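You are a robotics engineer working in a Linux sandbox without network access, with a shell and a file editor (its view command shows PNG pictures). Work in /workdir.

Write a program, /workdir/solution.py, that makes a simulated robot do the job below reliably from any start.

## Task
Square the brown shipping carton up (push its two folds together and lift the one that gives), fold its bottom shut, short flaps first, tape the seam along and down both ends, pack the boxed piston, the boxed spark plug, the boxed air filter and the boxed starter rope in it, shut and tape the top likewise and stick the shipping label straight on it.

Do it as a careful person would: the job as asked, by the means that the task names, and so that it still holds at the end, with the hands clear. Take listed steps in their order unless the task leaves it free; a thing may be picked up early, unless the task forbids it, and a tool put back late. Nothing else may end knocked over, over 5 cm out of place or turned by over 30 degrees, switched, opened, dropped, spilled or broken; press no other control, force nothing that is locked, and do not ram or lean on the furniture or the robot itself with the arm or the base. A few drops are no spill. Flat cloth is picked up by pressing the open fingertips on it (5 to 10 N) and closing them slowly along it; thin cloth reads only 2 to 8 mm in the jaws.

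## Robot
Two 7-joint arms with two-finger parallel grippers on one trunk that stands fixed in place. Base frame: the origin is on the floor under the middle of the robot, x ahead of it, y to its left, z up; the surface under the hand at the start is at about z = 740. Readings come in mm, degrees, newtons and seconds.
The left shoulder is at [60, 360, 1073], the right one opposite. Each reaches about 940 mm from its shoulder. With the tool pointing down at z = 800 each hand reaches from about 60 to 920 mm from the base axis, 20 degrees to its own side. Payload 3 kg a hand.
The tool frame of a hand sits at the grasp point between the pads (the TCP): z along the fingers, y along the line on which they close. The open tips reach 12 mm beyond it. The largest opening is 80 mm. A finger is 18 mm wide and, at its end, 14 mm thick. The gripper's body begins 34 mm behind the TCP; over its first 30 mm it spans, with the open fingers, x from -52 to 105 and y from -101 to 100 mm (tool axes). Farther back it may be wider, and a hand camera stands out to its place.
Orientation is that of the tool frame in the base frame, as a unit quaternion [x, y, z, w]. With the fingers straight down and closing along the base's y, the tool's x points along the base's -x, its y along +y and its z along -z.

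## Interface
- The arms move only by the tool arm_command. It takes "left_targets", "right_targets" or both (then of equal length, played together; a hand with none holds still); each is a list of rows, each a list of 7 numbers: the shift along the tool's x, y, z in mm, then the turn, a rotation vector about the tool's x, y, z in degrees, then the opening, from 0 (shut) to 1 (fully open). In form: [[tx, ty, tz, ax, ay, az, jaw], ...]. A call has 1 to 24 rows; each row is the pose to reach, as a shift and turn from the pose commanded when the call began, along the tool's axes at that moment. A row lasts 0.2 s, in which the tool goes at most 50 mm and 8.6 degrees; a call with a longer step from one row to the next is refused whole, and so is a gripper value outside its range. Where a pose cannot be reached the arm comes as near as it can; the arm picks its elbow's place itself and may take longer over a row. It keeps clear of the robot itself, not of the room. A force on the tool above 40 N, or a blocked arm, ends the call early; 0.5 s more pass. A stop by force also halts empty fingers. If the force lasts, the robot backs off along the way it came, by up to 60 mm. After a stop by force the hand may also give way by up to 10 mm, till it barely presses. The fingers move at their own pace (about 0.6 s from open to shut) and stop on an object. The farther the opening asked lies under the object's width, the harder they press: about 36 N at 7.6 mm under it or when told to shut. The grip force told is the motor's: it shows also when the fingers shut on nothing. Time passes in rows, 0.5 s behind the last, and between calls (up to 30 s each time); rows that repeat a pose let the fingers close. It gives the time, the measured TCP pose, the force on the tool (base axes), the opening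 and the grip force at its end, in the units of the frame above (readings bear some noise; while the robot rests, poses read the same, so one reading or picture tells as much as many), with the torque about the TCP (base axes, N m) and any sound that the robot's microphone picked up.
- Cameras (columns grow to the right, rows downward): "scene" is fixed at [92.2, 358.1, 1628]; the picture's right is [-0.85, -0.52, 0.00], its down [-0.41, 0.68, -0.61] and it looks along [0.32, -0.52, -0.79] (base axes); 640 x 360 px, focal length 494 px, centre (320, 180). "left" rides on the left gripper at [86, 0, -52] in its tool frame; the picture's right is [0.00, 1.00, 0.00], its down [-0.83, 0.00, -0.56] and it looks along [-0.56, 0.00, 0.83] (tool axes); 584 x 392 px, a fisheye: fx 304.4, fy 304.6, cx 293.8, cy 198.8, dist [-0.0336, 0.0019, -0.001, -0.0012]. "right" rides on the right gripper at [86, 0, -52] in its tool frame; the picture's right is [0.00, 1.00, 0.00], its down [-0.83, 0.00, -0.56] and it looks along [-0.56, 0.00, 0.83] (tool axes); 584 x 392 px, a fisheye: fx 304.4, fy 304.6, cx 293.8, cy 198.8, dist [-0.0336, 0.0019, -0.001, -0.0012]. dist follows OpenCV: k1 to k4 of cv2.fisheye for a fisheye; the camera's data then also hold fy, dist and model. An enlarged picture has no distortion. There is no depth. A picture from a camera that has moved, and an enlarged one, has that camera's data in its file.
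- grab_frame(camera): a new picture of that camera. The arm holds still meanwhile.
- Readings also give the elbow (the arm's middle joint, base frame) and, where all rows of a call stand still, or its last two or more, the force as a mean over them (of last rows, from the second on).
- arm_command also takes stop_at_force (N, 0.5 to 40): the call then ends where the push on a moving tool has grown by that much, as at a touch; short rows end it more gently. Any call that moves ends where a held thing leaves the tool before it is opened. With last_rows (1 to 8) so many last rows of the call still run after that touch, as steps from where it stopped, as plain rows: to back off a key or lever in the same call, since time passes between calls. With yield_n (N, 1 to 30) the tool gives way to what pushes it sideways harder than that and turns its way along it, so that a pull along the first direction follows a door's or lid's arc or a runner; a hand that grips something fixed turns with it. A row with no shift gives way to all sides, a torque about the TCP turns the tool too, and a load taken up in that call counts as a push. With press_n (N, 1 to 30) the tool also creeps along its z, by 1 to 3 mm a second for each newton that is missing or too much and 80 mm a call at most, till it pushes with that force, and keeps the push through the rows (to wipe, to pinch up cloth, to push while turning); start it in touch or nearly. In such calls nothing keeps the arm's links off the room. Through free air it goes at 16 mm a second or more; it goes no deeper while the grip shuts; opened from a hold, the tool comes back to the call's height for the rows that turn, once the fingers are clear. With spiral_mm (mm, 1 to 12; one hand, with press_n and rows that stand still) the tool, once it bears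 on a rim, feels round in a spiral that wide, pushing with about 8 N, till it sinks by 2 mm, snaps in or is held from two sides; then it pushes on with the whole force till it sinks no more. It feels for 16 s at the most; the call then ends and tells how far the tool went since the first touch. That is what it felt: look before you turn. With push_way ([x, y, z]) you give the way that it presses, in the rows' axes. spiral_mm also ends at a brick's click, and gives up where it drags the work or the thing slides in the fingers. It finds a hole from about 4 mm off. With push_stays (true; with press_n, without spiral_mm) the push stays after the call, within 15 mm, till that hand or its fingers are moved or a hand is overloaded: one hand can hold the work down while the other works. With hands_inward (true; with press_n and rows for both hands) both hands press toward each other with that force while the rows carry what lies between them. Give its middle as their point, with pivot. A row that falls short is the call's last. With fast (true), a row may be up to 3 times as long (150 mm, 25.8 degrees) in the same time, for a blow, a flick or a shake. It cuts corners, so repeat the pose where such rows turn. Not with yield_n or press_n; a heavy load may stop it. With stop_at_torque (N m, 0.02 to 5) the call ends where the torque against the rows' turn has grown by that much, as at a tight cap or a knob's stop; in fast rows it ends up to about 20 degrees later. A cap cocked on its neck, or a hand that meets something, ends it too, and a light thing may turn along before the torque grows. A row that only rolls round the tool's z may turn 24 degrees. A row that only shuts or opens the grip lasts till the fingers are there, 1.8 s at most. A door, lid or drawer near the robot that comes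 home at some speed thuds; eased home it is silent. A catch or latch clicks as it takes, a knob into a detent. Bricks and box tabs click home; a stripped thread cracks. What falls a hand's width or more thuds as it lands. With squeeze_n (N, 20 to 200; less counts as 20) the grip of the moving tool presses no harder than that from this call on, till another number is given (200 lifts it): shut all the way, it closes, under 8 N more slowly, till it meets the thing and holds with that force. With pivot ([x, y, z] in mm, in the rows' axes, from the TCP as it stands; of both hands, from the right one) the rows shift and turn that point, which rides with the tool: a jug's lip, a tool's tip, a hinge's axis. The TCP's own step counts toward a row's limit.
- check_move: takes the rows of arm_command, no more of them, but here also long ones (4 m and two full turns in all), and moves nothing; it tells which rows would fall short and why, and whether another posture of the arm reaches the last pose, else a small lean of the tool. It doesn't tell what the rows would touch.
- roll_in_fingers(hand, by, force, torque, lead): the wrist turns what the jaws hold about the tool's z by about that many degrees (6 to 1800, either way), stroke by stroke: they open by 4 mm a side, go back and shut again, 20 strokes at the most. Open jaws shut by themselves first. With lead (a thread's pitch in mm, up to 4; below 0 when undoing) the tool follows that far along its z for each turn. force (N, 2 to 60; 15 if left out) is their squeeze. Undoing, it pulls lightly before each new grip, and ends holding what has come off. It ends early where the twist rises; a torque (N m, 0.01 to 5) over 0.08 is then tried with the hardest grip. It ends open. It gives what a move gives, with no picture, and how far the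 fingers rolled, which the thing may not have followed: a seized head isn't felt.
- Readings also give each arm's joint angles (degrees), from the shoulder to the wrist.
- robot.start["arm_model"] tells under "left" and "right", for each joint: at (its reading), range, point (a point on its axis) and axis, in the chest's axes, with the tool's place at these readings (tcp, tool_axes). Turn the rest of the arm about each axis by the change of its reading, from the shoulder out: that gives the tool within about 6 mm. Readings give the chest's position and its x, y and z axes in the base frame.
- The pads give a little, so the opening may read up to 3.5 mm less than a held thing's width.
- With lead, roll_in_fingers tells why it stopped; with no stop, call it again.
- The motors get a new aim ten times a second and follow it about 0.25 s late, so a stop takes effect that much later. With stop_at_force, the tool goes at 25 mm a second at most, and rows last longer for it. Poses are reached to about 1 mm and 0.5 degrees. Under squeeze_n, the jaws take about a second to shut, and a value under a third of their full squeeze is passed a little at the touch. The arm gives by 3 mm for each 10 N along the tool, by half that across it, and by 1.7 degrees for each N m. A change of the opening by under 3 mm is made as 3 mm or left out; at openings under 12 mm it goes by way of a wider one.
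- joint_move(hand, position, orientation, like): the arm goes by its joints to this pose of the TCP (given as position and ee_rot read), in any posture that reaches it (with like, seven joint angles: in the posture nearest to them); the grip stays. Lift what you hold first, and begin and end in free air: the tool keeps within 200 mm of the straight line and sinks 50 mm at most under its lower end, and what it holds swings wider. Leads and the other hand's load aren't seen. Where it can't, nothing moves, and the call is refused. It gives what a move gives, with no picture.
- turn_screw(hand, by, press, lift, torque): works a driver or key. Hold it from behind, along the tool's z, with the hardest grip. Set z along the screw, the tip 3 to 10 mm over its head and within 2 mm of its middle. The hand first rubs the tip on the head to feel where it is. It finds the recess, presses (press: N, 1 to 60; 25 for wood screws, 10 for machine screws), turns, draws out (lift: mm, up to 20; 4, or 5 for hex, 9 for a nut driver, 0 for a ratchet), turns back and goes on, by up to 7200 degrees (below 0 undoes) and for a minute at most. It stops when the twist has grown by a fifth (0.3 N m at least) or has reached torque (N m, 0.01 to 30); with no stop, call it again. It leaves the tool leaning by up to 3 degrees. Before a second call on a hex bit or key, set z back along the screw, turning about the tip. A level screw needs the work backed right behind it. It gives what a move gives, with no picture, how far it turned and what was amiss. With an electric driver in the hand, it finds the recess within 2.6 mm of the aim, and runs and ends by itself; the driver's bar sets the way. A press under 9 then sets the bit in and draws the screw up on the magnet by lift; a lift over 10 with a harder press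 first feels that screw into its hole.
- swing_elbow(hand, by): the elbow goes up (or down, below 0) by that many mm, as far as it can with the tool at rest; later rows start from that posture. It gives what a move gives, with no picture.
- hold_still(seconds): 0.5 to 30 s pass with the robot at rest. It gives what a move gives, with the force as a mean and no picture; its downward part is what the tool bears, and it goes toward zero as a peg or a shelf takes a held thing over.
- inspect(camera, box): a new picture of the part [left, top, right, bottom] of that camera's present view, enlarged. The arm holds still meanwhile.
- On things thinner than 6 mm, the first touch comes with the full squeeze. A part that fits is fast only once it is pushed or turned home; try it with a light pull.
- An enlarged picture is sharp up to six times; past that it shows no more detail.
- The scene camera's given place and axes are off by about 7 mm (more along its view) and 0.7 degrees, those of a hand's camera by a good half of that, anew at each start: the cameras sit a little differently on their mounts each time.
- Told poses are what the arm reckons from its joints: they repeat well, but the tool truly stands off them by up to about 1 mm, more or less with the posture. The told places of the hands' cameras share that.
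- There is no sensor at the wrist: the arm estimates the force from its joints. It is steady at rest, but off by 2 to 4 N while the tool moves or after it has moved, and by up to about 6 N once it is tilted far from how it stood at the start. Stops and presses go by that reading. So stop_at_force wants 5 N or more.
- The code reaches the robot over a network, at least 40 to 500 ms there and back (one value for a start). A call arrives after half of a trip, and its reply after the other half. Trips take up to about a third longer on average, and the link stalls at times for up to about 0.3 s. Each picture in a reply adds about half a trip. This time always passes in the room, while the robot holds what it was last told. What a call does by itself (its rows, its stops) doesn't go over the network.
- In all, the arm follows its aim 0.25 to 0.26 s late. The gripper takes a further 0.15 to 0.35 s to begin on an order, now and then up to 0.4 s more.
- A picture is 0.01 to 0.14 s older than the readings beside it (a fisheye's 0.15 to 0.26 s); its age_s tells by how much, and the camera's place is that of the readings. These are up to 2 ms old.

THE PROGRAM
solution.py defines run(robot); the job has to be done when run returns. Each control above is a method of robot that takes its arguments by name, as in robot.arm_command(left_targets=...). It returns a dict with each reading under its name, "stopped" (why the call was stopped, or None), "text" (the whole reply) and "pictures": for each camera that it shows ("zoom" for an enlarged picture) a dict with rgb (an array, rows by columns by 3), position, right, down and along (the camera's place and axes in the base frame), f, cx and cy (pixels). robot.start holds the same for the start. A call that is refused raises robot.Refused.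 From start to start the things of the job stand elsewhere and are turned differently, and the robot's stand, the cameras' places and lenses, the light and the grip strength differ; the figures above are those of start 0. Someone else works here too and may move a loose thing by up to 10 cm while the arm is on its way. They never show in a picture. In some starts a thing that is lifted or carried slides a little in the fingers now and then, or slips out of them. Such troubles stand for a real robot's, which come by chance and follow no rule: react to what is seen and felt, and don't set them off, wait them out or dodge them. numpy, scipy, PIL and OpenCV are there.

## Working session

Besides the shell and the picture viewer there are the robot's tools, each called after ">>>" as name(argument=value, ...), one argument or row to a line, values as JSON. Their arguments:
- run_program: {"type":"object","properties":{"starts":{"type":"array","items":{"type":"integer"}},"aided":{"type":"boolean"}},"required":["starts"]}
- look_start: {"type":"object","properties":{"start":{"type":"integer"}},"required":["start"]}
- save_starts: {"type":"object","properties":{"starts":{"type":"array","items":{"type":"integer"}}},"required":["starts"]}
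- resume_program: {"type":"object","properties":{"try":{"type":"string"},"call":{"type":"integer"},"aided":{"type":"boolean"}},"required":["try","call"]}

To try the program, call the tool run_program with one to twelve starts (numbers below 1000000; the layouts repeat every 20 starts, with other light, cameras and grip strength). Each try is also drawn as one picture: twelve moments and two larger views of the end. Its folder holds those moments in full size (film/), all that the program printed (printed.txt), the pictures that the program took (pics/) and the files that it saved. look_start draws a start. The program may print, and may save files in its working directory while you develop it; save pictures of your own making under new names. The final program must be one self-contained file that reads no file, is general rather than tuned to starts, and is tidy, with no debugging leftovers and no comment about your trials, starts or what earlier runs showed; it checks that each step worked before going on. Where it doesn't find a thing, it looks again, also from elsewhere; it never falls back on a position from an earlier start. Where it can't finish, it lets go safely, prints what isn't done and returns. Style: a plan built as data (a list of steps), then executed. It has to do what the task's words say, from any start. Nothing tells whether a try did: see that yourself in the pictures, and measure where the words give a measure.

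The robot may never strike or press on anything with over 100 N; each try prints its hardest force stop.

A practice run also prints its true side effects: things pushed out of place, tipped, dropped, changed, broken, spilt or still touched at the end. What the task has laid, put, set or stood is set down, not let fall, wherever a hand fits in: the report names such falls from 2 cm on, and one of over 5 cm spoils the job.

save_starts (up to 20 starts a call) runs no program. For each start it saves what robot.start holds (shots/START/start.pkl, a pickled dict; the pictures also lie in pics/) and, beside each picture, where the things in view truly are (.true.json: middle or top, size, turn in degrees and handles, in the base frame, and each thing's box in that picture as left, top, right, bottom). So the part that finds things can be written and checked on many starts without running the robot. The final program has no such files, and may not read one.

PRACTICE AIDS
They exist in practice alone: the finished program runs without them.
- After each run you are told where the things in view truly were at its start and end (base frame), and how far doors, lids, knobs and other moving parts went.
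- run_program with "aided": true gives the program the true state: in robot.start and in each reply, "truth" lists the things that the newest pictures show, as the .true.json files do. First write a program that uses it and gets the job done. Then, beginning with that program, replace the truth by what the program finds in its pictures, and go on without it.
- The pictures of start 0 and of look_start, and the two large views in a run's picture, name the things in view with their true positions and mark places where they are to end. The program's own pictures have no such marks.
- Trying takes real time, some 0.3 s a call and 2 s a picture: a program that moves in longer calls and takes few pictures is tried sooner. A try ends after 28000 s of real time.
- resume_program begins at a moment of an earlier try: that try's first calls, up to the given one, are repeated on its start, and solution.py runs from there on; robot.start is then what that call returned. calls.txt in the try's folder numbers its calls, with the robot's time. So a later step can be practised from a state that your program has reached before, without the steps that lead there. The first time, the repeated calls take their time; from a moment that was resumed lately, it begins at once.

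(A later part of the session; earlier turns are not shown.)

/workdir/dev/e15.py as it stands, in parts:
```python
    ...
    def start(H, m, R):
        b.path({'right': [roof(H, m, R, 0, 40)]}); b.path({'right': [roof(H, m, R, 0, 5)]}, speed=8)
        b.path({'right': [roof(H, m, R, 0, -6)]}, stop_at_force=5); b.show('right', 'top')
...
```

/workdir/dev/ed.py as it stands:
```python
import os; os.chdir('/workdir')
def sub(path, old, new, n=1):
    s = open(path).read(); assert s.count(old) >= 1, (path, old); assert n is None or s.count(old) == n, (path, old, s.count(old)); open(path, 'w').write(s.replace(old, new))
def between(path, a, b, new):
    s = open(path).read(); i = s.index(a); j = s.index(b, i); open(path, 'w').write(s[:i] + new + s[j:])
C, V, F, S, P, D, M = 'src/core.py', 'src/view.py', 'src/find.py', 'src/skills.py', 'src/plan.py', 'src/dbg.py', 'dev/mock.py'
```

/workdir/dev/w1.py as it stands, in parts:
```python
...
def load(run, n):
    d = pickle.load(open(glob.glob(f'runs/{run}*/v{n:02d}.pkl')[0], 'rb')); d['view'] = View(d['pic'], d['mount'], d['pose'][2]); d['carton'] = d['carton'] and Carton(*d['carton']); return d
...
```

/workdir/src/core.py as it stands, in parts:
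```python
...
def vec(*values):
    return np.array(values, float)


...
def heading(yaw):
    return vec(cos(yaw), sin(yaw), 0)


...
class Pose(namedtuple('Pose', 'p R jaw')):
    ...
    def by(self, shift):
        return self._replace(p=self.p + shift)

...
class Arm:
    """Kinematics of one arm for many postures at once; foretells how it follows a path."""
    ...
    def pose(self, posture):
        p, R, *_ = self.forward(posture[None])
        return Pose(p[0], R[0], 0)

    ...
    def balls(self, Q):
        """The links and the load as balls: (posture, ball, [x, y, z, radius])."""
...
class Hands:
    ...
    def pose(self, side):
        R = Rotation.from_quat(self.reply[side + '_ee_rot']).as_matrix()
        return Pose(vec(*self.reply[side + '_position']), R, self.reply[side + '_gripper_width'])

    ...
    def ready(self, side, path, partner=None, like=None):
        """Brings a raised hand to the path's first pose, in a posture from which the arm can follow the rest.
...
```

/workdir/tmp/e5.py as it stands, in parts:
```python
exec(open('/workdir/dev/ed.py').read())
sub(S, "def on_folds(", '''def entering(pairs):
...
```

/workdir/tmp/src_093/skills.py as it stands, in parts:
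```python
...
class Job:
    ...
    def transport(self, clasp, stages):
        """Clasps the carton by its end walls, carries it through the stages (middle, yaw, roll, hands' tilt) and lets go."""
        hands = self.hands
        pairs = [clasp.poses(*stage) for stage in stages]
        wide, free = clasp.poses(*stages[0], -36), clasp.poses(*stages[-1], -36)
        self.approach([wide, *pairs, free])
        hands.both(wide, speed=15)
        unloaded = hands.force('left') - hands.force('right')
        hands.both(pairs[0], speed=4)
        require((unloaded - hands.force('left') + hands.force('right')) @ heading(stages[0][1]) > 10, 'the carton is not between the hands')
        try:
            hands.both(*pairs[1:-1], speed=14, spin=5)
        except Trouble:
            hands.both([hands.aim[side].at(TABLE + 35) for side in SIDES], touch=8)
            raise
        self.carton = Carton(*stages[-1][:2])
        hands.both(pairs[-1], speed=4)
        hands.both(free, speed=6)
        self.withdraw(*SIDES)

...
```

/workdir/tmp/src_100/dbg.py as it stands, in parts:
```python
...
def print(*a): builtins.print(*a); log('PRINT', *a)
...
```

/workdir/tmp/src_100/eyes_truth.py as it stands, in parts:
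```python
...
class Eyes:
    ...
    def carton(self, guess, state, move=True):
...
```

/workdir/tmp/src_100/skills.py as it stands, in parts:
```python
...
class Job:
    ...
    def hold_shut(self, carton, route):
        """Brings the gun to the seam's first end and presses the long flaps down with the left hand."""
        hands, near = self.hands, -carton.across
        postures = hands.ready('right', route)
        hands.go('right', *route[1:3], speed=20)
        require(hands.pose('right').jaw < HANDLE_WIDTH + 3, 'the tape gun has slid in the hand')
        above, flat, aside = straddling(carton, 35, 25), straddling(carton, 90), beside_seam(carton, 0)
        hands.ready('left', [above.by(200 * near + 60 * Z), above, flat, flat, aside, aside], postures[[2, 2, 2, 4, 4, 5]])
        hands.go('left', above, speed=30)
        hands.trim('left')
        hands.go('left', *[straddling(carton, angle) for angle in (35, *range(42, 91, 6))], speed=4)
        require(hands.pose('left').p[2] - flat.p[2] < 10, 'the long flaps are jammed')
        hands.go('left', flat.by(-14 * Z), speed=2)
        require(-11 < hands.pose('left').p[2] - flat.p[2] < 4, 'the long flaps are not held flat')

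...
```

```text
truly, at the start (base frame, mm): brown shipping carton middle [669.0, -100.0, 742.0], turned -94.0 degrees; boxed piston middle [445.0, 160.0, 768.0], turned 167.0 degrees; brown shipping carton inside top [625.0, -97.0, 828.0], turned -94.0 degrees; boxed spark plug middle [452.0, 254.0, 753.0], turned 89.0 degrees; boxed air filter middle [567.0, 220.0, 757.0], turned -159.0 degrees; boxed starter rope middle [549.0, 108.0, 755.0], turned 12.0 degrees; shipping label middle [741.0, 195.0, 815.0], turned -64.0 degrees; brown shipping carton back bottom flap middle [564.0, -263.0, 752.0], turned to 0.0 degrees (shut 90.0, open 0.0); brown shipping carton front bottom flap middle [576.0, -93.0, 742.0], turned to 0.0 degrees (shut 90.0, open 0.0); brown shipping carton back wall middle [658.0, -269.0, 752.0], turned to 178.0 degrees (shut 90.0, open 0.0); brown shipping carton left bottom flap middle [582.0, -59.0, 749.0], turned to 0.0 degrees (shut 90.0, open 0.0); brown shipping carton left wall middle [672.0, -65.0, 749.0], turned to 2.0 degrees (shut 90.0, open 0.0); label feeder middle [765.0, 206.0, 777.0], turned -64.0 degrees; brown shipping carton back top flap middle [751.0, -276.0, 752.0], turned to 0.0 degrees (shut 90.0, open 0.0); red tape gun middle [594.0, -506.0, 769.0], turned 2.0 degrees; brown shipping carton front top flap middle [763.0, -106.0, 742.0], turned to 0.0 degrees (shut 90.0, open 0.0)
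truly, at the end (base frame, mm): brown shipping carton middle [578.0, -235.0, 792.0], turned -127.0 degrees; shipping label middle [471.0, -159.0, 845.0], turned 143.0 degrees; brown shipping carton right top flap middle [458.0, -247.0, 839.0], turned to 90.3 degrees (shut 90.0, open 0.0); red tape gun middle [600.0, -506.0, 769.0], turned 1.0 degrees; brown shipping carton right wall middle [433.0, -282.0, 792.0], turned to 87.8 degrees (shut 90.0, open 0.0); brown shipping carton front top flap middle [543.0, -209.0, 843.0], turned to 90.1 degrees (shut 90.0, open 0.0)
truly, parts that move: brown shipping carton back bottom flap turns from 90 (shut) to 0 (open) degrees: 0 at the start, -1.5 to 90.3 on the way, 90 at the end; brown shipping carton front bottom flap turns from 90 (shut) to 0 (open) degrees: 0 at the start, -1.5 to 90.3 on the way, 90 at the end; brown shipping carton back wall turns from 90 (shut) to 0 (open) degrees: 178 at the start, 45 to 178 on the way, 92.2 at the end; brown shipping carton left bottom flap turns from 90 (shut) to 0 (open) degrees: 0 at the start, -0.1 to 154.6 on the way, 89.7 at the end; brown shipping carton left wall turns from 90 (shut) to 0 (open) degrees: 2 at the start, 2 to 135 on the way, 87.8 at the end; brown shipping carton back top flap turns from 90 (shut) to 0 (open) degrees: 0 at the start, -2.8 to 90.3 on the way, 90.2 at the end; brown shipping carton front top flap turns from 90 (shut) to 0 (open) degrees: 0 at the start, -2.3 to 90.3 on the way, 90.1 at the end; brown shipping carton right bottom flap turns from 90 (shut) to 0 (open) degrees: -0 at the start, -0 to 157.3 on the way, 89.7 at the end
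done

start 917: the program ran to its end; ended at 1198 s after 545 calls; force stops 0; side effects: none; picture: runs/102_start917/film.png
truly, at the start (base frame, mm): brown shipping carton middle [485.0, -92.0, 742.0], turned -84.0 degrees; boxed piston middle [475.0, 125.0, 768.0], turned -27.0 degrees; brown shipping carton inside top [441.0, -96.0, 828.0], turned -84.0 degrees; boxed spark plug middle [471.0, 299.0, 753.0], turned -166.0 degrees; boxed air filter middle [579.0, 263.0, 757.0], turned 88.0 degrees; boxed starter rope middle [574.0, 132.0, 755.0], turned 79.0 degrees; shipping label middle [706.0, 104.0, 815.0], turned -102.0 degrees; brown shipping carton back wall middle [503.0, -260.0, 752.0], turned to 178.0 degrees (shut 90.0, open 0.0); brown shipping carton left wall middle [481.0, -57.0, 749.0], turned to 2.0 degrees (shut 90.0, open 0.0); brown shipping carton back top flap middle [596.0, -250.0, 752.0], turned to 0.0 degrees (shut 90.0, open 0.0); brown shipping carton front top flap middle [578.0, -82.0, 742.0], turned to 0.0 degrees (shut 90.0, open 0.0); brown shipping carton left top flap middle [571.0, -47.0, 749.0], turned to 0.0 degrees (shut 90.0, open 0.0); brown shipping carton back bottom flap middle [410.0, -271.0, 752.0], turned to 0.0 degrees (shut 90.0, open 0.0); brown shipping carton front bottom flap middle [392.0, -102.0, 742.0], turned to 0.0 degrees (shut 90.0, open 0.0); brown shipping carton left bottom flap middle [392.0, -66.0, 749.0], turned to 0.0 degrees (shut 90.0, open 0.0); label feeder middle [731.0, 99.0, 777.0], turned -102.0 degrees
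truly, at the end (base frame, mm): brown shipping carton middle [580.0, -237.0, 792.0], turned -126.0 degrees; shipping label middle [473.0, -160.0, 845.0], turned 143.0 degrees; brown shipping carton right top flap middle [460.0, -250.0, 839.0], turned to 90.3 degrees (shut 90.0, open 0.0); red tape gun middle [598.0, -508.0, 769.0], turned 1.0 degrees; brown shipping carton right wall middle [436.0, -286.0, 792.0], turned to 87.8 degrees (shut 90.0, open 0.0); brown shipping carton front top flap middle [545.0, -211.0, 843.0], turned to 90.2 degrees (shut 90.0, open 0.0)
truly, parts that move: brown shipping carton back wall turns from 90 (shut) to 0 (open) degrees: 178 at the start, 45 to 178 on the way, 92.2 at the end; brown shipping carton left wall turns from 90 (shut) to 0 (open) degrees: 2 at the start, 2 to 135 on the way, 87.8 at the end; brown shipping carton back top flap turns from 90 (shut) to 0 (open) degrees: 0 at the start, -2.7 to 90.3 on the way, 90.2 at the end; brown shipping carton front top flap turns from 90 (shut) to 0 (open) degrees: 0 at the start, -2.8 to 90.3 on the way, 90.2 at the end; brown shipping carton left top flap turns from 90 (shut) to 0 (open) degrees: 0 at the start, -0.2 to 154.9 on the way, 90.9 at the end; brown shipping carton back bottom flap turns from 90 (shut) to 0 (open) degrees: 0 at the start, -1.5 to 90.3 on the way, 90 at the end; brown shipping carton front bottom flap turns from 90 (shut) to 0 (open) degrees: 0 at the start, -2.3 to 90.3 on the way, 90 at the end; brown shipping carton left bottom flap turns from 90 (shut) to 0 (open) degrees: 0 at the start, -0.1 to 155.5 on the way, 89.7 at the end
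done

start 920: the program ran to its end; ended at 1303 s after 562 calls; force stops 0; side effects: none; picture: runs/102_start920/film.png
truly, at the start (base frame, mm): brown shipping carton middle [420.0, -132.0, 742.0], turned -89.0 degrees; boxed piston middle [419.0, 200.0, 768.0], turned -29.0 degrees; brown shipping carton inside top [375.0, -134.0, 828.0], turned -89.0 degrees; boxed spark plug middle [392.0, 298.0, 753.0], turned 90.0 degrees; boxed air filter middle [530.0, 92.0, 757.0], turned 147.0 degrees; boxed starter rope middle [361.0, 101.0, 755.0], turned -157.0 degrees; shipping label middle [646.0, 185.0, 815.0], turned -99.0 degrees; label feeder middle [672.0, 181.0, 777.0], turned -99.0 degrees; carton leaflet middle [779.0, -184.0, 873.0], turned -82.0 degrees; brown shipping carton front top flap middle [514.0, -130.0, 742.0], turned to 0.0 degrees (shut 90.0, open 0.0); brown shipping carton left top flap middle [509.0, -95.0, 749.0], turned to 0.0 degrees (shut 90.0, open 0.0); brown shipping carton back top flap middle [518.0, -300.0, 752.0], turned to 0.0 degrees (shut 90.0, open 0.0); brown shipping carton left wall middle [419.0, -97.0, 749.0], turned to 2.0 degrees (shut 90.0, open 0.0); brown shipping carton back wall middle [424.0, -302.0, 752.0], turned to 178.0 degrees (shut 90.0, open 0.0); brown shipping carton right wall middle [425.0, -338.0, 745.0], turned to 2.0 degrees (shut 90.0, open 0.0); brown shipping carton left bottom flap middle [329.0, -99.0, 749.0], turned to 0.0 degrees (shut 90.0, open 0.0)
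truly, at the end (base frame, mm): brown shipping carton middle [552.0, -236.0, 792.0], turned -120.0 degrees; shipping label middle [433.0, -180.0, 845.0], turned 151.0 degrees; red tape gun middle [502.0, -508.0, 769.0], turned 1.0 degrees; brown shipping carton right top flap middle [435.0, -263.0, 839.0], turned to 89.9 degrees (shut 90.0, open 0.0); brown shipping carton right wall middle [415.0, -302.0, 792.0], turned to 87.8 degrees (shut 90.0, open 0.0); brown shipping carton front top flap middle [514.0, -214.0, 843.0], turned to 90.2 degrees (shut 90.0, open 0.0); label feeder middle [672.0, 181.0, 777.0], turned -99.0 degrees; brown shipping carton back top flap middle [435.0, -177.0, 843.0], turned to 90.2 degrees (shut 90.0, open 0.0)
truly, parts that move: brown shipping carton front top flap turns from 90 (shut) to 0 (open) degrees: 0 at the start, -1.8 to 90.3 on the way, 90.2 at the end; brown shipping carton left top flap turns from 90 (shut) to 0 (open) degrees: 0 at the start, -0.3 to 153.4 on the way, 90.4 at the end; brown shipping carton back top flap turns from 90 (shut) to 0 (open) degrees: 0 at the start, -2.4 to 90.3 on the way, 90.2 at the end; brown shipping carton left wall turns from 90 (shut) to 0 (open) degrees: 2 at the start, 2 to 135 on the way, 87.8 at the end; brown shipping carton back wall turns from 90 (shut) to 0 (open) degrees: 178 at the start, 45 to 178 on the way, 92.2 at the end; brown shipping carton right wall turns from 90 (shut) to 0 (open) degrees: 2 at the start, 2 to 135 on the way, 87.8 at the end; brown shipping carton left bottom flap turns from 90 (shut) to 0 (open) degrees: 0 at the start, -0.4 to 153.4 on the way, 89.7 at the end; brown shipping carton back bottom flap turns from 90 (shut) to 0 (open) degrees: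 0 at the start, -1.4 to 90.3 on the way, 90 at the end
Trying to pack the spark plug: the spark plug is not in the hand.
Trying to pack the spark plug: the spark plug is not in the carton.
done
```

```bash
cd /workdir; awk '/^== 7 /,/^== 8 /' runs/102_start902/log.txt | cut -c1-230 | head -75; ls runs/102_start902/*.png | head -30
```

```text
== 7 tape the bottom [349s] #143 real 437
   v17 carton .20,.95/.28,1.00 [ 443.5 -194.4] 254.5 err [-1.5  0.6] 0.5 skew -4 [81. 97. 53. 52.] |  -106 90 bb=52 fb=52 lb=89 lw=88 rb=90 1s
  . #146 ready+24 | qr [-6,-5,-14,113,-10,103,-20]
   v18 gun .71,1.00/.71,1.00/.35,1.00 [ 405.2 -524.3] 1.2 err [-2.3 -0.2] -0.8 0s
   jm right [-132.   65.  135.  127.  -46.   79. -169.] like [-134.   62.  135.]
  . #150 ready+24 | qr [-132,64,135,127,-46,79,-169]
  . #151 grasp+3 | r z840 d[-0.3  0.7  0.5] F[-2.9  2.6 -0.1] w45.9 | qr [-131,66,74,156,-110,38,-148]
   v19 gun .42,1.00/.42,1.00/.36,1.00 [ 403.9 -524.5] 0.8 err [-3.6 -0.3] -1.2 1s
  . #154 grasp+9 | r z803 d[ 0.9 -1.  -0.8] F[-2.1  1.3 -1. ] w45.9 | qr [-130,68,67,156,-119,38,-145]
  . #155 grasp+10 | r z769 d[ 0.5 -0.9 -0.2] F[-1.1 -1.4  1.2] w45.9 | qr [-127,72,61,153,-125,38,-144]
  . #156 grasp+12 | r z769 d[ 0.4 -0.7 -0.2] F[-1.3 -0.8  1. ] w22.0 g34 T[ 9. 14. 21.] | qr [-127,72,61,153,-126,38,-144]
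  . #157 grasp+15 | r z804 d[ 0.6 -0.7 -0.5] F[-2.1  0.  -4.1] w22.0 g33 T[-11.   6. -13.] | qr [-130,68,67,156,-119,38,-145]
  . #158 grasp+17 | r z1270 d[-0.1 -0.3 -0.3] F[-0.4  0.7 -4.8] w22.0 g33 T[-16.  20. -12.] | qr [-133,64,135,127,-46,79,-170]
   MOVED red tape gun [ 444. -506.  769.] [495.0, -531.0, 1270.0] 1.0 0
   gun in hand (array([38.2, 17.6,  0.5]), 1.0, 0) False
   jm right [-49.  42. 104. 104.  22. 102. -98.] like [-50.  40. 103.]
  . #161 hold_shut+4 | r z1048 d[0.1 0.3 0.1] F[-1.2  3.1 -5.2] w22.0 g32 T[-20. -10.  44.] | qr [-22,59,70,84,3,103,-112]
   REFUSED joint_move it found no way there; nothing moved
  . #162 detour+7 | l z1097 d[-1.8  0.4 -0.3] F[ 1.4  0.7 -2.2] w79.7 | r z1048 d[0.4 0.3 0.1] F[-1.6  1.  -2.6] w22.0 g34 T[-11. -36.  11.] | ql [33,-10,24,131,3,40,0]
   REFUSED joint_move it found no way there; nothing moved
   > #163 left hand out of reach, approached as far as the arm can: row 4 (row 4: the arm would meet the other arm; short by 4.0 mm and 0.0 degrees)
  . #163 ready+24 | l z1081 d[0. 0. 0.] F[ 0.6 -0.8 -1.1] w79.7 | r z1048 d[0.3 0.3 0. ] F[-2.7  3.6 -3.8] w22.0 g33 T[-15. -33.  32.] | ql [41,-2,33,128,1,29,-1]
   @ ['tape', 'g', 'hold_shut', 'ready', 'go', 'move', 'move']
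PRINT Trying to tape the bottom: out of reach.
  . #164 feel_for_loss+3 | l z1080 d[ 0.5 -0.5 -1. ] F[ 0.4 -0.4 -0.6] w79.7 | r z1048 d[0.4 0.  0. ] F[-2.5  3.1 -3.8] w22.0 g33 T[-13. -26.  28.] | qr [-22,59,70,84,3,103,-112]
  . #165 back_off+4 | l z1090 d[ 0.5  0.2 -1.1] F[-0.1  0.4 -0.3] w79.7 | r z1048 d[0.4 0.2 0. ] F[-2.4  3.1 -3.8] w22.0 g34 T[-12. -25.  24.] | ql [41,-3,32,127,2,30,-2]
  . #166 back_off+5 | l z1110 d[ 0.1 -0.2 -0.9] F[ 0.9 -0.6 -0.3] w79.7 | r z1048 d[0.5 0.1 0. ] F[-2.4  3.1 -3.9] w22.0 g32 T[-14. -25.  26.] | ql [41,-5,32,126,4,33,-2]
  . #167 back_off+8 | r z1048 d[0.5 0.1 0. ] F[-1.2  4.5 -3.2] w22.0 g33 T[-20. -23.  47.] | ql [45,-21,27,138,16,36,-11]
  . #168 withdraw+1 | r z1048 d[0.2 0.5 0.2] F[-1.1  4.  -3.3] w22.0 g33 T[-22. -26.  45.] | ql [42,-16,28,125,8,69,-7]
  . #169 back_off+4 | r z1058 d[-0.2 -0.1  0.4] F[-2.1  2.9 -5.4] w22.0 g33 T[  2. -10.  34.] | qr [-19,60,70,80,3,104,-111]
  . #170 back_off+5 | r z1078 d[ 0.1 -0.1  0.3] F[-1.7  3.9 -5.3] w22.0 g34 T[-21. -25.  31.] | qr [-19,59,71,78,4,106,-109]
   jm left [-29. -39.  31. 141.  20.  75.  -9.] like [-30. -40.  32.]
  . #172 put_back+5 | r z1270 d[ 0.1  0.3 -0.3] F[-1.6  4.6 -6.9] w22.0 g34 T[-13.   0.  34.] | qr [-33,44,85,81,18,116,-100]
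   jm right [  37.  -56.  -43.  128.  -36.   72. -176.] like [ 41. -59. -44.]
   jm right [  37.  -56.  -43.  128.  -36.   72. -176.] like [ 44. -62. -45.]
  . #175 put_back+7 | r z804 d[0.1 0.1 0.3] F[-2.1  2.4 -2. ] w22.0 g33 T[-35.  19.  -2.] | qr [64,-45,-119,152,-124,17,-125]
  . #176 put_back+8 | r z769 d[0. 0. 0.] F[-0.1  2.2 -2.6] w22.0 g34 T[-26.   0.  -4.] | qr [67,-53,-124,150,-131,21,-124]
  . #177 put_back+9 | r z769 d[ 0.1 -0.2  0.3] F[-0.3  0.9  0.6] w45.9 | qr [68,-53,-124,150,-130,21,-124]
  . #178 put_back+11 | r z804 d[-0.3 -0.3  0.3] F[-0.7  1.2 -0.1] w45.9 | qr [65,-44,-120,152,-122,16,-126]
  . #179 put_back+12 | qr [32,-55,-53,146,-44,53,-176]
   jm right [ 23.  -6.  -4. 102.   9. 110.  20.] like [18. -6.  0.]
  . #181 ready+24 | qr [23,-6,-4,102,9,110,20]
   v20 shut_carton .17,.97 [ 444.1 -195.3] 254.3 err [-0.9 -0.3] 0.3 skew -2 [81. 97. 53. 52.] |  -106 90 bb=52 fb=52 lb=89 lw=88 rb=90 0s
   v20 taped 0.33
   @ ['check_taped', 'require']
PRINT Trying to tape the bottom: the seam is not taped.
  . #184 ready+24 | qr [2,-30,-22,137,-11,71,-14]
  . #185 ready+24 | qr [3,-5,-23,113,-10,103,-20]
   MOVED red tape gun [ 495. -531. 1270.] [444.0, -506.0, 769.0] 1.0 0
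   v21 gun .71,1.00/.71,1.00/.36,1.00 [ 405.2 -523.8] 0.3 err [-2.  -0.3] -0.7 0s
  . #188 ready+24 | qr [18,-6,0,102,9,110,20]
   v22 carton .21,.95/.28,1.00 [ 443.5 -194.5] 254.4 err [-1.5  0.5] 0.4 skew -3 [80. 80. 53. 53.] |  -106 90 bb=52 fb=52 lb=89 lw=88 rb=90 1s
  . #191 ready+24 | qr [1,-5,-21,113,-10,103,-20]
   v23 gun .71,1.00/.71,1.00/.36,1.00 [ 405.5 -524. ] 0.5 err [-1.7 -0.4] -0.5 0s
   jm right [-132.   65.  135.  127.  -47.   79. -168.] like [-135.   62.  135.]
  . #195 ready+24 | qr [-132,65,135,127,-47,79,-168]
  . #196 grasp+3 | r z839 d[-0.2  1.2 -0.3] F[-1.3  1.3  1.3] w45.9 | qr [-130,66,74,156,-111,38,-147]
   v24 gun .43,1.00/.43,1.00/.37,1.00 [ 403.8 -523.6] -0.6 err [-3.4 -0. ] -1.6 0s
  . #199 grasp+9 | r z805 d[ 0.2 -1.1  0.7] F[-0.9  0.6  0.6] w45.9 | qr [-130,68,67,156,-119,38,-144]
  . #200 grasp+10 | r z769 d[ 0.5 -1.3  0.4] F[-0.5  0.5  0.8] w45.9 | qr [-127,71,61,153,-126,38,-142]
  . #201 grasp+12 | r z770 d[ 0.4 -1.2  0.5] F[-1.   1.2  1.8] w22.0 g33 T[ 0. -1. -7.] | qr [-127,71,61,153,-126,38,-142]
  . #202 grasp+15 | r z804 d[-0.3 -1.2  0.1] F[-2.6  1.6 -2.9] w22.0 g33 T[-37.   7. -16.] | qr [-130,67,67,156,-119,37,-144]
  . #203 grasp+17 | r z1270 d[-0.  -0.5  0. ] F[-1.   3.9 -3.7] w22.0 g33 T[-55.   5. -20.] | qr [-132,64,135,127,-46,79,-169]
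   MOVED red tape gun [ 444. -506.  769.] [495.0, -532.0, 1269.0] 1.0 0
   gun in hand (array([37.7, 16.7, -1.1]), 1.0, 0) False
   jm right [-48.  42. 104. 104.  22. 101. -98.] like [-49.  40. 103.]
  . #206 hold_shut+4 | r z1047 d[ 0.5  0.2 -0.4] F[-0.3  4.1 -3.3] w22.0 g33 T[-23. -17.  47.] | qr [-22,59,70,84,3,103,-112]
   REFUSED joint_move it found no way there; nothing moved
  . #207 detour+7 | l z1106 d[ 0.1  0.4 -0.5] F[-1.4 -0.5 -0.7] w79.7 | r z1047 d[ 0.4  0.4 -0.2] F[-0.3  5.1 -3.5] w22.0 g33 T[-20. -11.  53.] | ql [-9,-22,61,130,28,45,-18]
   REFUSED joint_move it found no way there; nothing moved
   REFUSED joint_move it found no way there; nothing moved
   jm left [ 11. -33.  -2. 142.  -1.  71.  10.] like [ 4. -5.  2.]
   REFUSED joint_move it found no way there; nothing moved
   @ ['tape', 'g', 'hold_shut', 'ready', 'detour', 'require']
PRINT Trying to tape the bottom: the left arm finds no way there.
runs/102_start902/film.png
runs/102_start902/hold_shut29.png
runs/102_start902/hold_shut54.png
runs/102_start902/roll_tape29.png
runs/102_start902/roll_tape54.png
runs/102_start902/take_gun19.png
runs/102_start902/take_gun24.png
runs/102_start902/take_gun29.png
runs/102_start902/take_gun54.png
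```

```bash
cd /workdir; cat > tmp/q.py <<'E'
import pickle
exec(open('/workdir/src/core.py').read())
np.set_printoptions(precision=0, suppress=True, linewidth=200)
st=pickle.load(open('/workdir/shots/2/start.pkl','rb')); L,R=Arm(st,'left'),Arm(st,'right')
def show(ql,qr):
    A,B=L.balls(vec(*ql)[None])[0],R.balls(vec(*qr)[None])[0]
    d=cdist(A[:,:3],B[:,:3])-A[:,3:]-B[:,3]
    for k in np.argsort(d.ravel())[:4]:
        i,j=np.unravel_index(k,d.shape); print(f'{d[i,j]:.0f}',i,j,A[i],B[j])
    print(L.pose(vec(*ql)).p)
show([41,-2,33,128,1,29,-1],[-22,59,70,84,3,103,-112])
E
python3 tmp/q.py; grep -h "would meet" runs/09*/log.txt runs/10*/log.txt -A1 | cut -c1-260 | head -20; awk '/^== 7 /,/^== 8 /' runs/102_start942/log.txt | grep -v "grasp+\|put_back+\|back_off" | cut -c1-200 | sed -n 38,100p
```

```text
80 19 1 [ 147. -207. 1140.   34.] [ 123. -386. 1113.   68.]
86 19 0 [ 147. -207. 1140.   34.] [  60. -360. 1073.   68.]
99 23 2 [ 226. -225. 1154.   24.] [ 186. -411. 1154.   68.]
103 20 1 [ 193. -194. 1140.   34.] [ 123. -386. 1113.   68.]
[ 224. -215. 1079.]
   > #33 left hand out of reach, approached as far as the arm can: row 3 (row 3: the arm would meet the other arm; short by 16.0 mm and 0.0 degrees)
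  . #33 approach+5 | l z1053 d[0. 0. 0.] F[-1.2  0.8  0.1] w35.9 | r z1038 d[0. 0. 0.] F[-0.8 -0.7  0.6] w35.8 | ql [95,11,-48,111,10,62,34] | qr [0,11,17,110,-4,60,-151]
--
   > #36 left hand out of reach, approached as far as the arm can: row 5 (row 5: the arm would meet the other arm; short by 5.0 mm and 0.0 degrees)
  . #36 lay_label+27 | l z1004 d[0. 0. 0.] F[-0.5  0.4 -4.6] w16.3 | r z861 d[ 0.   0.1 -0.1] F[-1.7  0.3  5.2] w15.5 | ql [61,12,-13,121,67,31,-30]
--
   > #37 left hand out of reach, approached as far as the arm can: row 4 (row 4: the arm would meet the other arm; short by 5.0 mm and 0.0 degrees)
  . #37 back_off+4 | l z1004 d[0. 0. 0.] F[-0.5  0.3 -4.6] w36.3 | r z861 d[ 0.   0.1 -0.1] F[-1.7  0.5  5.3] w15.5 | ql [60,12,-13,121,67,31,-30]
--
   > #38 left hand out of reach, approached as far as the arm can: row 4 (row 4: the arm would meet the other arm; short by 5.0 mm and 0.0 degrees)
  . #38 back_off+4 | l z1004 d[0. 0. 0.] F[-0.6  0.3 -4.4] w56.2 | r z861 d[ 0.   0.1 -0.1] F[-1.8  0.4  5.4] w15.5 | ql [60,12,-13,121,67,31,-30]
--
   > #163 left hand out of reach, approached as far as the arm can: row 4 (row 4: the arm would meet the other arm; short by 4.0 mm and 0.0 degrees)
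  . #163 ready+24 | l z1081 d[0. 0. 0.] F[ 0.6 -0.8 -1.1] w79.7 | r z1048 d[0.3 0.3 0. ] F[-2.7  3.6 -3.8] w22.0 g33 T[-15. -33.  32.] | ql [41,-2,33,128,1,29,-1]
--
   > #33 left hand out of reach, approached as far as the arm can: row 3 (row 3: the arm would meet the other arm; short by 26.0 mm and 0.0 degrees)
  . #33 approach+5 | l z1064 d[0. 0. 0.] F[ 0.8  0.5 -1.4] w36.1 | r z1038 d[0. 0. 0.] F[1.6 0.7 1. ] w36.1 | ql [-21,30,82,110,-32,69,62] | qr [-1,10,18,111,-3,59,-152]
--
   > #164 left hand out of reach, approached as far as the arm can: row 4 (row 4: the arm would meet the other arm; short by 9.0 mm and 1.0 degrees)
  . #164 ready+24 | l z1080 d[0. 0. 0.] F[ 1.8 -0.5  0.6] w80.0 | r z1048 d[0.3 0.3 0. ] F[-3.4 -2.1 -3.3] w21.9 g28 T[  2.  -4. -28.] | ql [40,-2,32,128,2,29,-1]
   v23 gun .72,1.00/.72,1.00/.36,1.00 [ 404.7 -523.5] -0.0 err [-3.5 -1. ] -1.0 0s
   jm right [-134.   63.  135.  127.  -45.   78. -169.] like [-137.   60.  136.]
  . #196 ready+24 | qr [-134,63,135,127,-45,78,-169]
   v24 gun .43,1.00/.43,1.00/.38,1.00 [ 407.  -525.2] -0.7 err [-1.2 -2.7] -1.7 1s
   MOVED red tape gun [ 445. -505.  769.] [498.0, -531.0, 1269.0] 0.0 0
   gun in hand (array([40.3, 17.6, -0.3]), 0.0, 0) False
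   jm right [ -51.   39.  104.  105.   25.  102. -100.] like [-52.  37. 104.]
  . #207 hold_shut+4 | r z1048 d[ 0.1 -0.2  0.3] F[-1.9 -2.1 -1.6] w21.9 g29 T[-12. -20.  -7.] | qr [-23,57,69,86,4,103,-114]
   REFUSED joint_move it found no way there; nothing moved
  . #208 detour+7 | l z1106 d[-0.3  0.  -0.8] F[ 2.6  1.2 -1.1] w80.0 | r z1047 d[-0.2  0.4 -0.5] F[-1.8 -0.8 -3.9] w21.9 g28 T[ -8.   1. -20.] | ql [-9,-22,62,130,28,45,-18]
   REFUSED joint_move it found no way there; nothing moved
   REFUSED joint_move it found no way there; nothing moved
   jm left [ 11. -33.  -1. 142.  -1.  71.  10.] like [7. 4. 5.]
   REFUSED joint_move it found no way there; nothing moved
   @ ['tape', 'g', 'hold_shut', 'ready', 'detour', 'require']
PRINT Trying to tape the bottom: the left arm finds no way there.
  . #210 feel_for_loss+3 | r z1047 d[-0.2  0.3 -0.5] F[-2.1  1.  -4.4] w21.9 g28 T[-14.   4.   5.] | qr [-23,57,69,86,4,103,-114]
   jm right [-136.   61.  136.  128.  -43.   76. -170.] like [-140.   58.  137.]
   jm right [ 18.  -6.   0. 102.   9. 111.  20.] like [19. -6.  0.]
  . #221 ready+24 | qr [18,-6,0,102,9,111,20]
   v25 shut_carton .18,.97 [ 439.8 -197.2] 254.2 err [-2.7  0.3] 0.2 skew -3 [80. 80. 53. 53.] |  -106 90 bb=51 fb=52 lb=89 lw=88 rb=89 0s
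   v25 taped 0.33
   @ ['check_taped', 'require']
PRINT Trying to tape the bottom: the seam is not taped.
  . #224 ready+24 | qr [2,-30,-22,138,-11,71,-14]
  . #225 ready+24 | qr [3,-5,-23,113,-10,103,-20]
   MOVED red tape gun [ 498. -531. 1269.] [446.0, -506.0, 769.0] 0.0 0
   v26 gun .72,1.00/.72,1.00/.37,1.00 [ 405.9 -523.6] -1.0 err [-3.  -0.7] -1.0 0s
  . #228 ready+24 | qr [18,-6,0,102,9,111,20]
   v27 carton .22,.95/.29,1.00 [ 439.8 -196.5] 254.2 err [-2.7  1. ] 0.2 skew -4 [81. 81. 52. 52.] |  -106 90 bb=51 fb=52 lb=89 lw=88 rb=89 1s
  . #231 ready+24 | qr [0,-5,-21,113,-10,103,-20]
   v28 gun .72,1.00/.72,1.00/.37,1.00 [ 405.6 -523.4] -1.1 err [-3.3 -0.5] -1.1 0s
   jm right [-134.   63.  136.  128.  -46.   78. -167.] like [-137.   60.  136.]
  . #235 ready+24 | qr [-134,63,136,128,-46,78,-167]
   v29 gun .42,1.00/.42,1.00/.36,1.00 [ 407.8 -525.5] -1.6 err [-1.1 -2.6] -1.6 1s
   MOVED red tape gun [ 446. -506.  769.] [498.0, -531.0, 1269.0] -1.0 1
   gun in hand (array([39.8, 18.2, -0.5]), -1.0, 1) False
   jm right [-49.  43. 105. 105.  22. 101. -97.] like [-50.  41. 104.]
  . #246 hold_shut+4 | r z1047 d[-0.2  0.7 -0.3] F[-2.7 -1.3 -2.3] w21.9 g28 T[-4. -5. -8.] | qr [-23,59,71,85,2,103,-112]
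   REFUSED joint_move it found no way there; nothing moved
  . #247 detour+7 | l z1097 d[-2.  -0.3  0.1] F[2.5 2.1 0.3] w80.0 | r z1047 d[-0.1  0.5 -0.1] F[ 0.1  0.4 -5.2] w21.9 g28 T[-12.  21.   5.] | ql [35,-10,23,131,3,40,0]
   REFUSED joint_move it found no way there; nothing moved
   > #248 left hand out of reach, approached as far as the arm can: row 4 (row 4: the arm would meet the other arm; short by 5.0 mm and 1.0 degrees)
  . #248 ready+24 | l z1082 d[0. 0. 0.] F[ 1.4  1.2 -0.4] w80.0 | r z1047 d[-0.   0.4 -0.2] F[-0.6  0.2 -2.6] w21.9 g28 T[-11.  -2.  15.] | ql [42,-2,31,128,2,29,-1]
   @ ['tape', 'g', 'hold_shut', 'ready', 'go', 'move', 'move']
PRINT Trying to tape the bottom: out of reach.
  . #249 feel_for_loss+3 | l z1082 d[0.2 0.2 0.1] F[ 1.1  0.3 -0.5] w80.0 | r z1047 d[-0.   0.3 -0.2] F[-0.6 -0.4 -2.6] w21.9 g28 T[-11.  -1.  12.] | qr [-23,59,71,85,2,103,-112]
  . #253 withdraw+1 | r z1047 d[-0.1  0.5 -0.2] F[-2.6 -0.6 -2.2] w21.9 g28 T[-15. -10.   2.] | ql [44,-16,27,125,8,69,-7]
   jm left [-29. -40.  31. 141.  20.  75.  -9.] like [-29. -39.  31.]
   jm right [  37.  -55.  -42.  128.  -37.   72. -174.] like [ 44. -61. -44.]
   jm right [  37.  -55.  -42.  129.  -37.   71. -174.] like [ 51. -67. -46.]
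   STOP #260 stopped in row 20 (right hand): the held thing left the tool; the commanded pose is now the measured one
PRINT A hand is hindered: stopped in row 20 (right hand): the held thing left the tool; the commanded pose is now the measured one.
   STOP #261 stopped in row 1 (right hand): the held thing left the tool; the commanded pose is now the measured one
  . #262 feel_for_loss+3 | r z804 d[-0.1 -0.1  0.1] F[-0.8  0.8 -2.8] w0.0 g20 T[ 10. -33.   4.] | qr [65,-45,-118,153,-124,18,-121]
  . #262 feel_for_loss+3 | r z804 d[-0.1 -0.1  0.1] F[-0.8  0.8 -2.8] w0.0 g20 T[ 10. -33.   4.] | qr [65,-45,-118,153,-124,18,-121]
   > #265 right hand out of reach, approached as far as the arm can: row 1 (row 1: joint 5, 6 at its end (1 is at the shoulder); short by 13.0 mm and 1.0 degree
  . #265 withdraw+1 | r z1023 d[0. 0. 0.] F[-0.5  1.1 -3. ] w19.9 | qr [-2,-12,-35,136,-165,-33,-48]
PRINT A hand is hindered: out of reach.
   > #266 right hand out of reach, approached as far as the arm can: row 5 (row 5: joint 5, 6 at its end (1 is at the shoulder); short by 9.0 mm and 0.0 degrees
PRINT A hand is hindered: out of reach.
   > #267 right hand out of reach, approached as far as the arm can: row 5 (row 5: joint 5, 6 at its end (1 is at the shoulder); short by 9.0 mm and 0.0 degrees
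PRINT A hand is hindered: out of reach.
```

```bash
cd /workdir; cat >> tmp/q.py <<'E'
show([95,11,-48,111,10,62,34],[0,11,17,110,-4,60,-151])
show([-21,30,82,110,-32,69,62],[-1,10,18,111,-3,59,-152])
print(R.balls(vec(-22,59,70,84,3,103,-112)[None])[0][:19]); print(L.balls(vec(41,-2,33,128,1,29,-1)[None])[0])
E
python3 tmp/q.py | tail -62; grep -l "would meet" runs/09*/log.txt runs/10*/log.txt; awk '/^== 1 /,/^== 2 /' runs/102_start906/log.txt | cut -c1-220 | head -24
```

```text
80 19 1 [ 147. -207. 1140.   34.] [ 123. -386. 1113.   68.]
86 19 0 [ 147. -207. 1140.   34.] [  60. -360. 1073.   68.]
99 23 2 [ 226. -225. 1154.   24.] [ 186. -411. 1154.   68.]
103 20 1 [ 193. -194. 1140.   34.] [ 123. -386. 1113.   68.]
[ 224. -215. 1079.]
29 17 15 [ 442.  -87. 1241.   50.] [ 538. -180. 1244.   55.]
41 16 15 [ 442.  -87. 1301.   50.] [ 538. -180. 1244.   55.]
43 18 15 [ 441.  -88. 1181.   50.] [ 538. -180. 1244.   55.]
56 16 12 [ 442.  -87. 1301.   50.] [ 500. -240. 1276.   60.]
[ 440.  -89. 1056.]
31 17 15 [ 429.  -93. 1245.   50.] [ 533. -181. 1247.   55.]
43 16 15 [ 429.  -93. 1305.   50.] [ 533. -181. 1247.   55.]
45 18 15 [ 429.  -93. 1185.   50.] [ 533. -181. 1247.   55.]
54 16 12 [ 429.  -93. 1305.   50.] [ 495. -241. 1279.   60.]
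[ 429.  -92. 1060.]
[[  60. -360. 1073.   68.]
 [ 123. -386. 1113.   68.]
 [ 186. -411. 1154.   68.]
 [ 248. -436. 1195.   68.]
 [ 311. -462. 1235.   68.]
 [ 366. -415. 1179.   60.]
 [ 341. -375. 1243.   60.]
 [ 414. -429. 1256.   60.]
 [ 453. -379. 1241.   60.]
 [ 491. -330. 1226.   60.]
 [ 529. -281. 1210.   60.]
 [ 567. -232. 1195.   60.]
 [ 605. -183. 1180.   60.]
 [ 643. -134. 1165.   60.]
 [ 656. -155. 1127.   55.]
 [ 631. -112. 1202.   55.]
 [ 712.  -69. 1151.   50.]
 [ 660.  -54. 1125.   50.]
 [ 608.  -39. 1099.   50.]]
[[  60.  360. 1073.   68.]
 [  58.  362. 1152.   68.]
 [  56.  363. 1231.   68.]
 [  54.  365. 1310.   68.]
 [  52.  367. 1389.   68.]
 [  36.  277. 1390.   60.]
 [ 113.  299. 1392.   60.]
 [  87.  240. 1457.   60.]
 [ 102.  191. 1420.   60.]
 [ 116.  142. 1382.   60.]
 [ 131.   92. 1344.   60.]
 [ 146.   43. 1306.   60.]
 [ 161.   -6. 1268.   60.]
 [ 176.  -56. 1230.   60.]
 [ 133.  -69. 1230.   55.]
 [ 219.  -43. 1230.   55.]
 [ 194. -117. 1301.   50.]
 [ 202. -141. 1247.   50.]
 [ 209. -165. 1192.   50.]
 [ 147. -207. 1140.   34.]
 [ 193. -194. 1140.   34.]
 [ 239. -181. 1141.   34.]
 [ 285. -168. 1141.   34.]
 [ 226. -225. 1154.   24.]
 [ 210. -165. 1125.   24.]
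 [ 193. -105. 1097.   24.]]
runs/096_start806/log.txt
runs/099_start800/log.txt
runs/102_start902/log.txt
runs/102_start906/log.txt
runs/102_start942/log.txt
== 1 square the carton up [48s] #26 real 74
  . #27 ready+24 | qr [8,13,11,78,8,114,22]
   v09 tube .36,1.00/.25,.98/.21,.75 [ 562.8 -154.2] 349.8  skew -88 [] |  1s
  . #31 ready+24 | qr [-2,2,18,108,0,70,-154]
  . #32 ready+24 | ql [21,2,30,107,-2,71,42]
   > #33 left hand out of reach, approached as far as the arm can: row 3 (row 3: the arm would meet the other arm; short by 26.0 mm and 0.0 degrees)
  . #33 approach+5 | l z1064 d[0. 0. 0.] F[ 0.8  0.5 -1.4] w36.1 | r z1038 d[0. 0. 0.] F[1.6 0.7 1. ] w36.1 | ql [-21,30,82,110,-32,69,62] | qr [-1,10,18,111,-3,59,-152]
   @ ['square_up', 'make_room', 'approach', 'both', 'move', 'move']
PRINT Trying to square the carton up: out of reach.
  . #34 back_off+4 | l z1073 d[ 0.3  0.1 -0.4] F[ 0.2  0.6 -0.7] w56.0 | r z1038 d[0.  0.2 0. ] F[1.4 1.3 0.5] w36.1 | ql [-25,28,87,112,-30,69,63]
  . #35 back_off+5 | l z1094 d[ 0.4 -0.   0.3] F[ 0.4  1.6 -1. ] w56.0 | r z1038 d[-0.1  0.1  0. ] F[1.4 1.2 0.4] w36.1 | ql [-26,27,89,110,-29,71,62]
  . #36 withdraw+1 | r z1038 d[-0.1  0.  -0.1] F[ 1.2  1.1 -1.2] w36.1 | ql [-27,26,91,106,-27,77,61]
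  . #37 back_off+4 | r z1049 d[-0.2  0.   0.5] F[1.  2.4 0.1] w56.3 | qr [-1,10,18,110,-3,60,-152]
  . #38 back_off+5 | r z1068 d[ 0.5  0.4 -0.6] F[ 1.4  1.8 -0.6] w56.3 | qr [-1,9,18,108,-3,63,-152]
  . #39 withdraw+1 | qr [-2,2,18,107,-1,71,-153]
   jm left [-20. -37.  25. 142.  15.  73.  -5.] like [-20. -37.  25.]
  . #41 ready+24 | ql [-20,-37,25,142,15,73,-5]
  . #43 ready+24 | qr [-34,-28,9,138,4,70,-27]
  . #44 ready+24 | qr [-13,16,38,78,2,114,27]
   v10 tube .36,1.00/.26,.98/.21,.75 [ 563.4 -154.3] 349.8  skew -88 [] |  1s
   @ ['check_square', 'require']
PRINT Trying to square the carton up: the carton does not stay square.
  . #47 ready+24 | qr [-36,-28,11,137,5,71,-28]
  . #48 ready+24 | qr [-14,17,39,78,2,114,27]
```

View /workdir/runs/102_start902/hold_shut29.png

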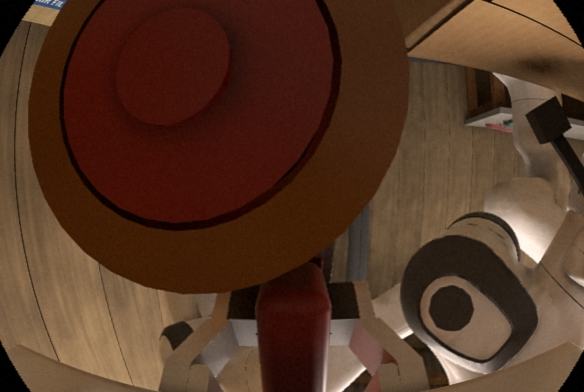

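```bash
cd /workdir; python3 - <<'E'
exec(open('/workdir/dev/ed.py').read())
sub(S, '''        hands, near = self.hands, -carton.across
        postures = hands.ready('right', route)''', '''        hands = self.hands
        postures = hands.ready('right', route)''')
sub(S, '''        hands.ready('left', [above.by(200 * near + 60 * Z), above, flat, flat, aside, aside], postures[[2, 2, 2, 4, 4, 5]])
''', '''        entry = above.by(200 * heading(148) + 60 * Z)       # beside the right arm, and well off its shoulder
        hands.ready('left', [entry, above, flat, flat, aside, aside], postures[[2, 2, 2, 4, 4, 5]])
''')
E
cat > tmp/plan.py <<'E'
def find_folded_carton(views, guess, reach): return guess._replace(c=guess.c + vec(-9, 5, 0), yaw=guess.yaw + 5)
E
(V=1 B=8 python3 dev/mock.py 2 2>&1 | tail -7) & (V=1 B=8 python3 dev/mock.py 7 2>&1 | tail -7 > tmp/m3); wait; cat tmp/m3; rm tmp/plan.py;  awk '/^== 18 /,/^== 19 /' runs/102_start906/log.txt | grep -v "grasp+\|put_back+\|back_off\|ready+" | cut -c1-250 | head -42
```

```text
       6: mast=13 other=21 sing=19 other=11 mast=12 other=6 q0=[ 58.  -9.  12. 135.   7.  28.  -8.]
    jm left [ 58.  -9.  12. 135.   7.  28.  -8.]
    jm left [-12. -35.  18. 142.  11.  72.  -0.]
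    jm right [-136.   61.  136.  127.  -42.   76. -172.]
    jm right [ 18.  -6.   0. 102.   9. 111.  20.]
tapbot[l13 r13 a7 f95 l:feeder203 j6]
2 e230 t408 c160 cpu13
       6: wall=28 other=11 other=24 other=23 mast=14 other=6 q0=[ 60.  -7.   1. 133.  20.  33. -40.]
    jm left [ 60.  -7.   1. 133.  20.  33. -40.]
    jm left [-14. -35.  20. 142.  12.  72.  -2.]
    jm right [-100.   56.  121.  110.  -57.   78. -158.]
    jm right [ 18.   8.  -0.  86.   9. 113.  19.]
tapbot[l13 r15 a7 f148 l:label212 j5]
7 e430 t405 c158 cpu13
== 18 tape the top [1069s] #440 real 1315
   v44 carton .18,.95/.26,1.00 [ 497.8 -195.4] 236.0  skew 3 [79. 79. 51. 51.] | bt=52 ft=52 lt=93 lw=88 rt=91 1s
   v45 gun .74,1.00/.74,1.00/.39,1.00 [ 508.6 -525.3] 0.7 err [ 1.4 -0.8] -0.3 1s
   jm right [-134.   50.  133.  124.  -38.   69. -172.] like [-122.   61.  131.]
   jm right [-131.   53.  132.  123.  -41.   71. -170.] like [-109.   72.  129.]
   v46 gun .64,1.00/.64,1.00/.38,1.00 [ 506.  -526.2] 0.6 err [-1.2 -1.6] -0.4 1s
   MOVED red tape gun [ 544. -507.  769.] [543.0, -507.0, 1250.0] 1.0 0
   gun in hand (array([ 34.9,  16.8, -20.7]), 1.0, 0) False
   jm right [-40.  44.  92.  92.  20.  92. -91.] like [-40.  44.  92.]
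  . #460 hold_shut+4 | r z963 d[ 0.5  0.2 -0.6] F[ 0.   1.8 -5. ] w21.8 g41 T[17. 36. 51.] | qr [-21,68,63,72,1,95,-112]
  . #462 hold_shut+8 | l z935 d[-1.1  1.2 -2.6] F[-1.6  2.2  0. ] w80.1 | r z963 d[ 0.2  0.1 -0.1] F[ 2.4  1.5 -4.7] w21.8 g41 T[18. 37. 66.] | ql [43,34,15,99,14,30,-49]
  . #463 hold_shut+10 | l z866 d[ 1.8 -0.7  4.2] F[-0.3  2.1  6.9] w50.4 | r z963 d[ 0.4  0.1 -0.2] F[ 2.3  1.1 -5.5] w21.8 g41 T[22. 35. 65.] | ql [43,41,15,98,14,23,-51]
  . #464 hold_shut+12 | l z859 d[ 1.8 -0.6 11.8] F[-4.2  8.2 20. ] w50.1 | r z964 d[-0.1  0.2  0. ] F[ 2.2  1.  -5.5] w21.8 g42 T[22. 35. 64.] | ql [43,42,15,97,14,22,-51]
   MOVED red tape gun [ 543. -507. 1250.] [601.0, -13.0, 929.0] -160.0 90
   gun in hand (array([ 34.5,  16.8, -20.1]), -160.0, 90) [('front bottom flap', [-3.0, 43.0]), ('left wall', [-121.0, -2.0])]
  . #466 roll_tape+6 | l z859 d[ 1.8 -0.7 11.7] F[-4.2  8.  20. ] w50.1 | r z975 d[-0.3 -0.  -0.4] F[ 0.9  3.3 -4.8] w21.8 g41 T[ 9. 33. 68.] | qr [-22,67,64,74,2,95,-111]
  . #467 bear+7 | l z859 d[ 1.8 -0.7 11.7] F[-4.1  8.2 19.7] w50.1 | r z976 d[0.7 0.5 1. ] F[ 0.   1.4 -6. ] w21.8 g41 T[20. 46. 53.] | qr [-24,66,64,77,2,94,-112]
  . #468 bear+7 | l z859 d[ 1.8 -0.7 11.7] F[-4.1  8.  20. ] w50.1 | r z976 d[0.1 0.6 0.7] F[ 0.5  1.8 -5.5] w21.8 g41 T[13. 49. 62.] | qr [-25,65,64,78,2,94,-112]
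  . #469 bear+7 | l z859 d[ 1.8 -0.7 11.8] F[-3.2  5.7 19.6] w50.4 | r z976 d[0.3 0.6 1. ] F[ 0.4  2.2 -5.3] w21.8 g41 T[ 9. 46. 61.] | qr [-26,65,64,78,2,94,-112]
  . #470 bear+7 | l z859 d[ 1.8 -0.7 11.7] F[-3.1  5.6 19.3] w50.4 | r z976 d[0.2 1.1 0.6] F[ 2.2  3.5 -6. ] w21.8 g41 T[51. 30. 61.] | qr [-26,65,64,80,2,93,-113]
  . #471 bear+7 | l z859 d[ 1.8 -0.7 11.7] F[-3.2  5.4 19.4] w50.4 | r z976 d[0.8 1.8 0.5] F[ 2.6  3.7 -5.4] w21.8 g41 T[55. 30. 60.] | qr [-26,65,64,80,2,93,-113]
  . #472 bear+7 | l z859 d[ 1.8 -0.7 11.7] F[-3.3  5.5 19.4] w50.4 | r z976 d[0.6 1.2 0.1] F[ 2.4  5.  -5.8] w21.8 g41 T[72. 20. 58.] | qr [-27,65,64,80,2,93,-113]
  . #474 roll_tape+11 | l z859 d[ 1.8 -0.8 11.7] F[-3.   4.8 19.3] w50.4 | r z1043 d[-0.1  0.2  0.6] F[ 0.4  1.2 -5.4] w21.8 g41 T[21. 41. 56.] | qr [-30,59,68,81,6,97,-109]
   @ ['tape', 'g', 'roll_tape', 'require']
PRINT Trying to tape the top: the tape does not take on the carton.
  . #475 feel_for_loss+3 | l z859 d[ 1.8 -0.8 11.7] F[-3.   5.2 19.4] w50.4 | r z1043 d[-0.1  0.2  0.5] F[ 0.3  1.2 -5.1] w21.8 g42 T[18. 39. 56.] | qr [-30,59,68,81,6,97,-109]
  . #479 withdraw+1 | r z1043 d[ 0.3 -0.   0.2] F[ 0.3  3.4 -5.1] w21.8 g41 T[12. 44. 75.] | ql [38,2,18,107,-1,71,-36]
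   jm right [ 10.   2.   7.  93.   8. 112.  18.] like [17.  2. -1.]
   v47 shut_carton .16,.97 [ 496.2 -200.1] 235.6  skew 0 [79. 79. 51. 51.] | bt=53 ft=54 lt=93 lw=88 rt=91 0s
   v47 taped 0.25
   @ ['check_taped', 'require']
PRINT Trying to tape the top: the seam is not taped.
   MOVED red tape gun [601. -13. 929.] [545.0, -508.0, 769.0] 1.0 0
   v48 gun .74,1.00/.74,1.00/.38,1.00 [ 509.4 -526. ] 0.3 err [ 1.2 -0.5] -0.7 1s
   v49 carton .18,.95/.26,1.00 [ 497.2 -199.9] 235.3  skew 3 [79. 79. 53. 52.] | bt=53 ft=54 lt=93 lw=88 rt=91 1s
   v50 gun .74,1.00/.74,1.00/.38,1.00 [ 509.4 -525.7] 0.3 err [ 1.2 -0.2] -0.7 0s
   jm right [-134.   50.  133.  124.  -37.   68. -172.] like [-121.   62.  131.]
   jm right [-131.   52.  132.  123.  -41.   71. -169.] like [-107.   74.  128.]
   v51 gun .66,1.00/.66,1.00/.39,1.00 [ 507.2 -526.7] 0.2 err [-1.  -1.2] -0.8 1s
   MOVED red tape gun [ 545. -508.  769.] [544.0, -509.0, 1271.0] 0.0 0
   gun in hand (array([35.1, 16.3,  0.8]), 0.0, 0) False
   jm right [-41.  46.  94.  93.  17.  92. -90.] like [-41.  46.  94.]
```

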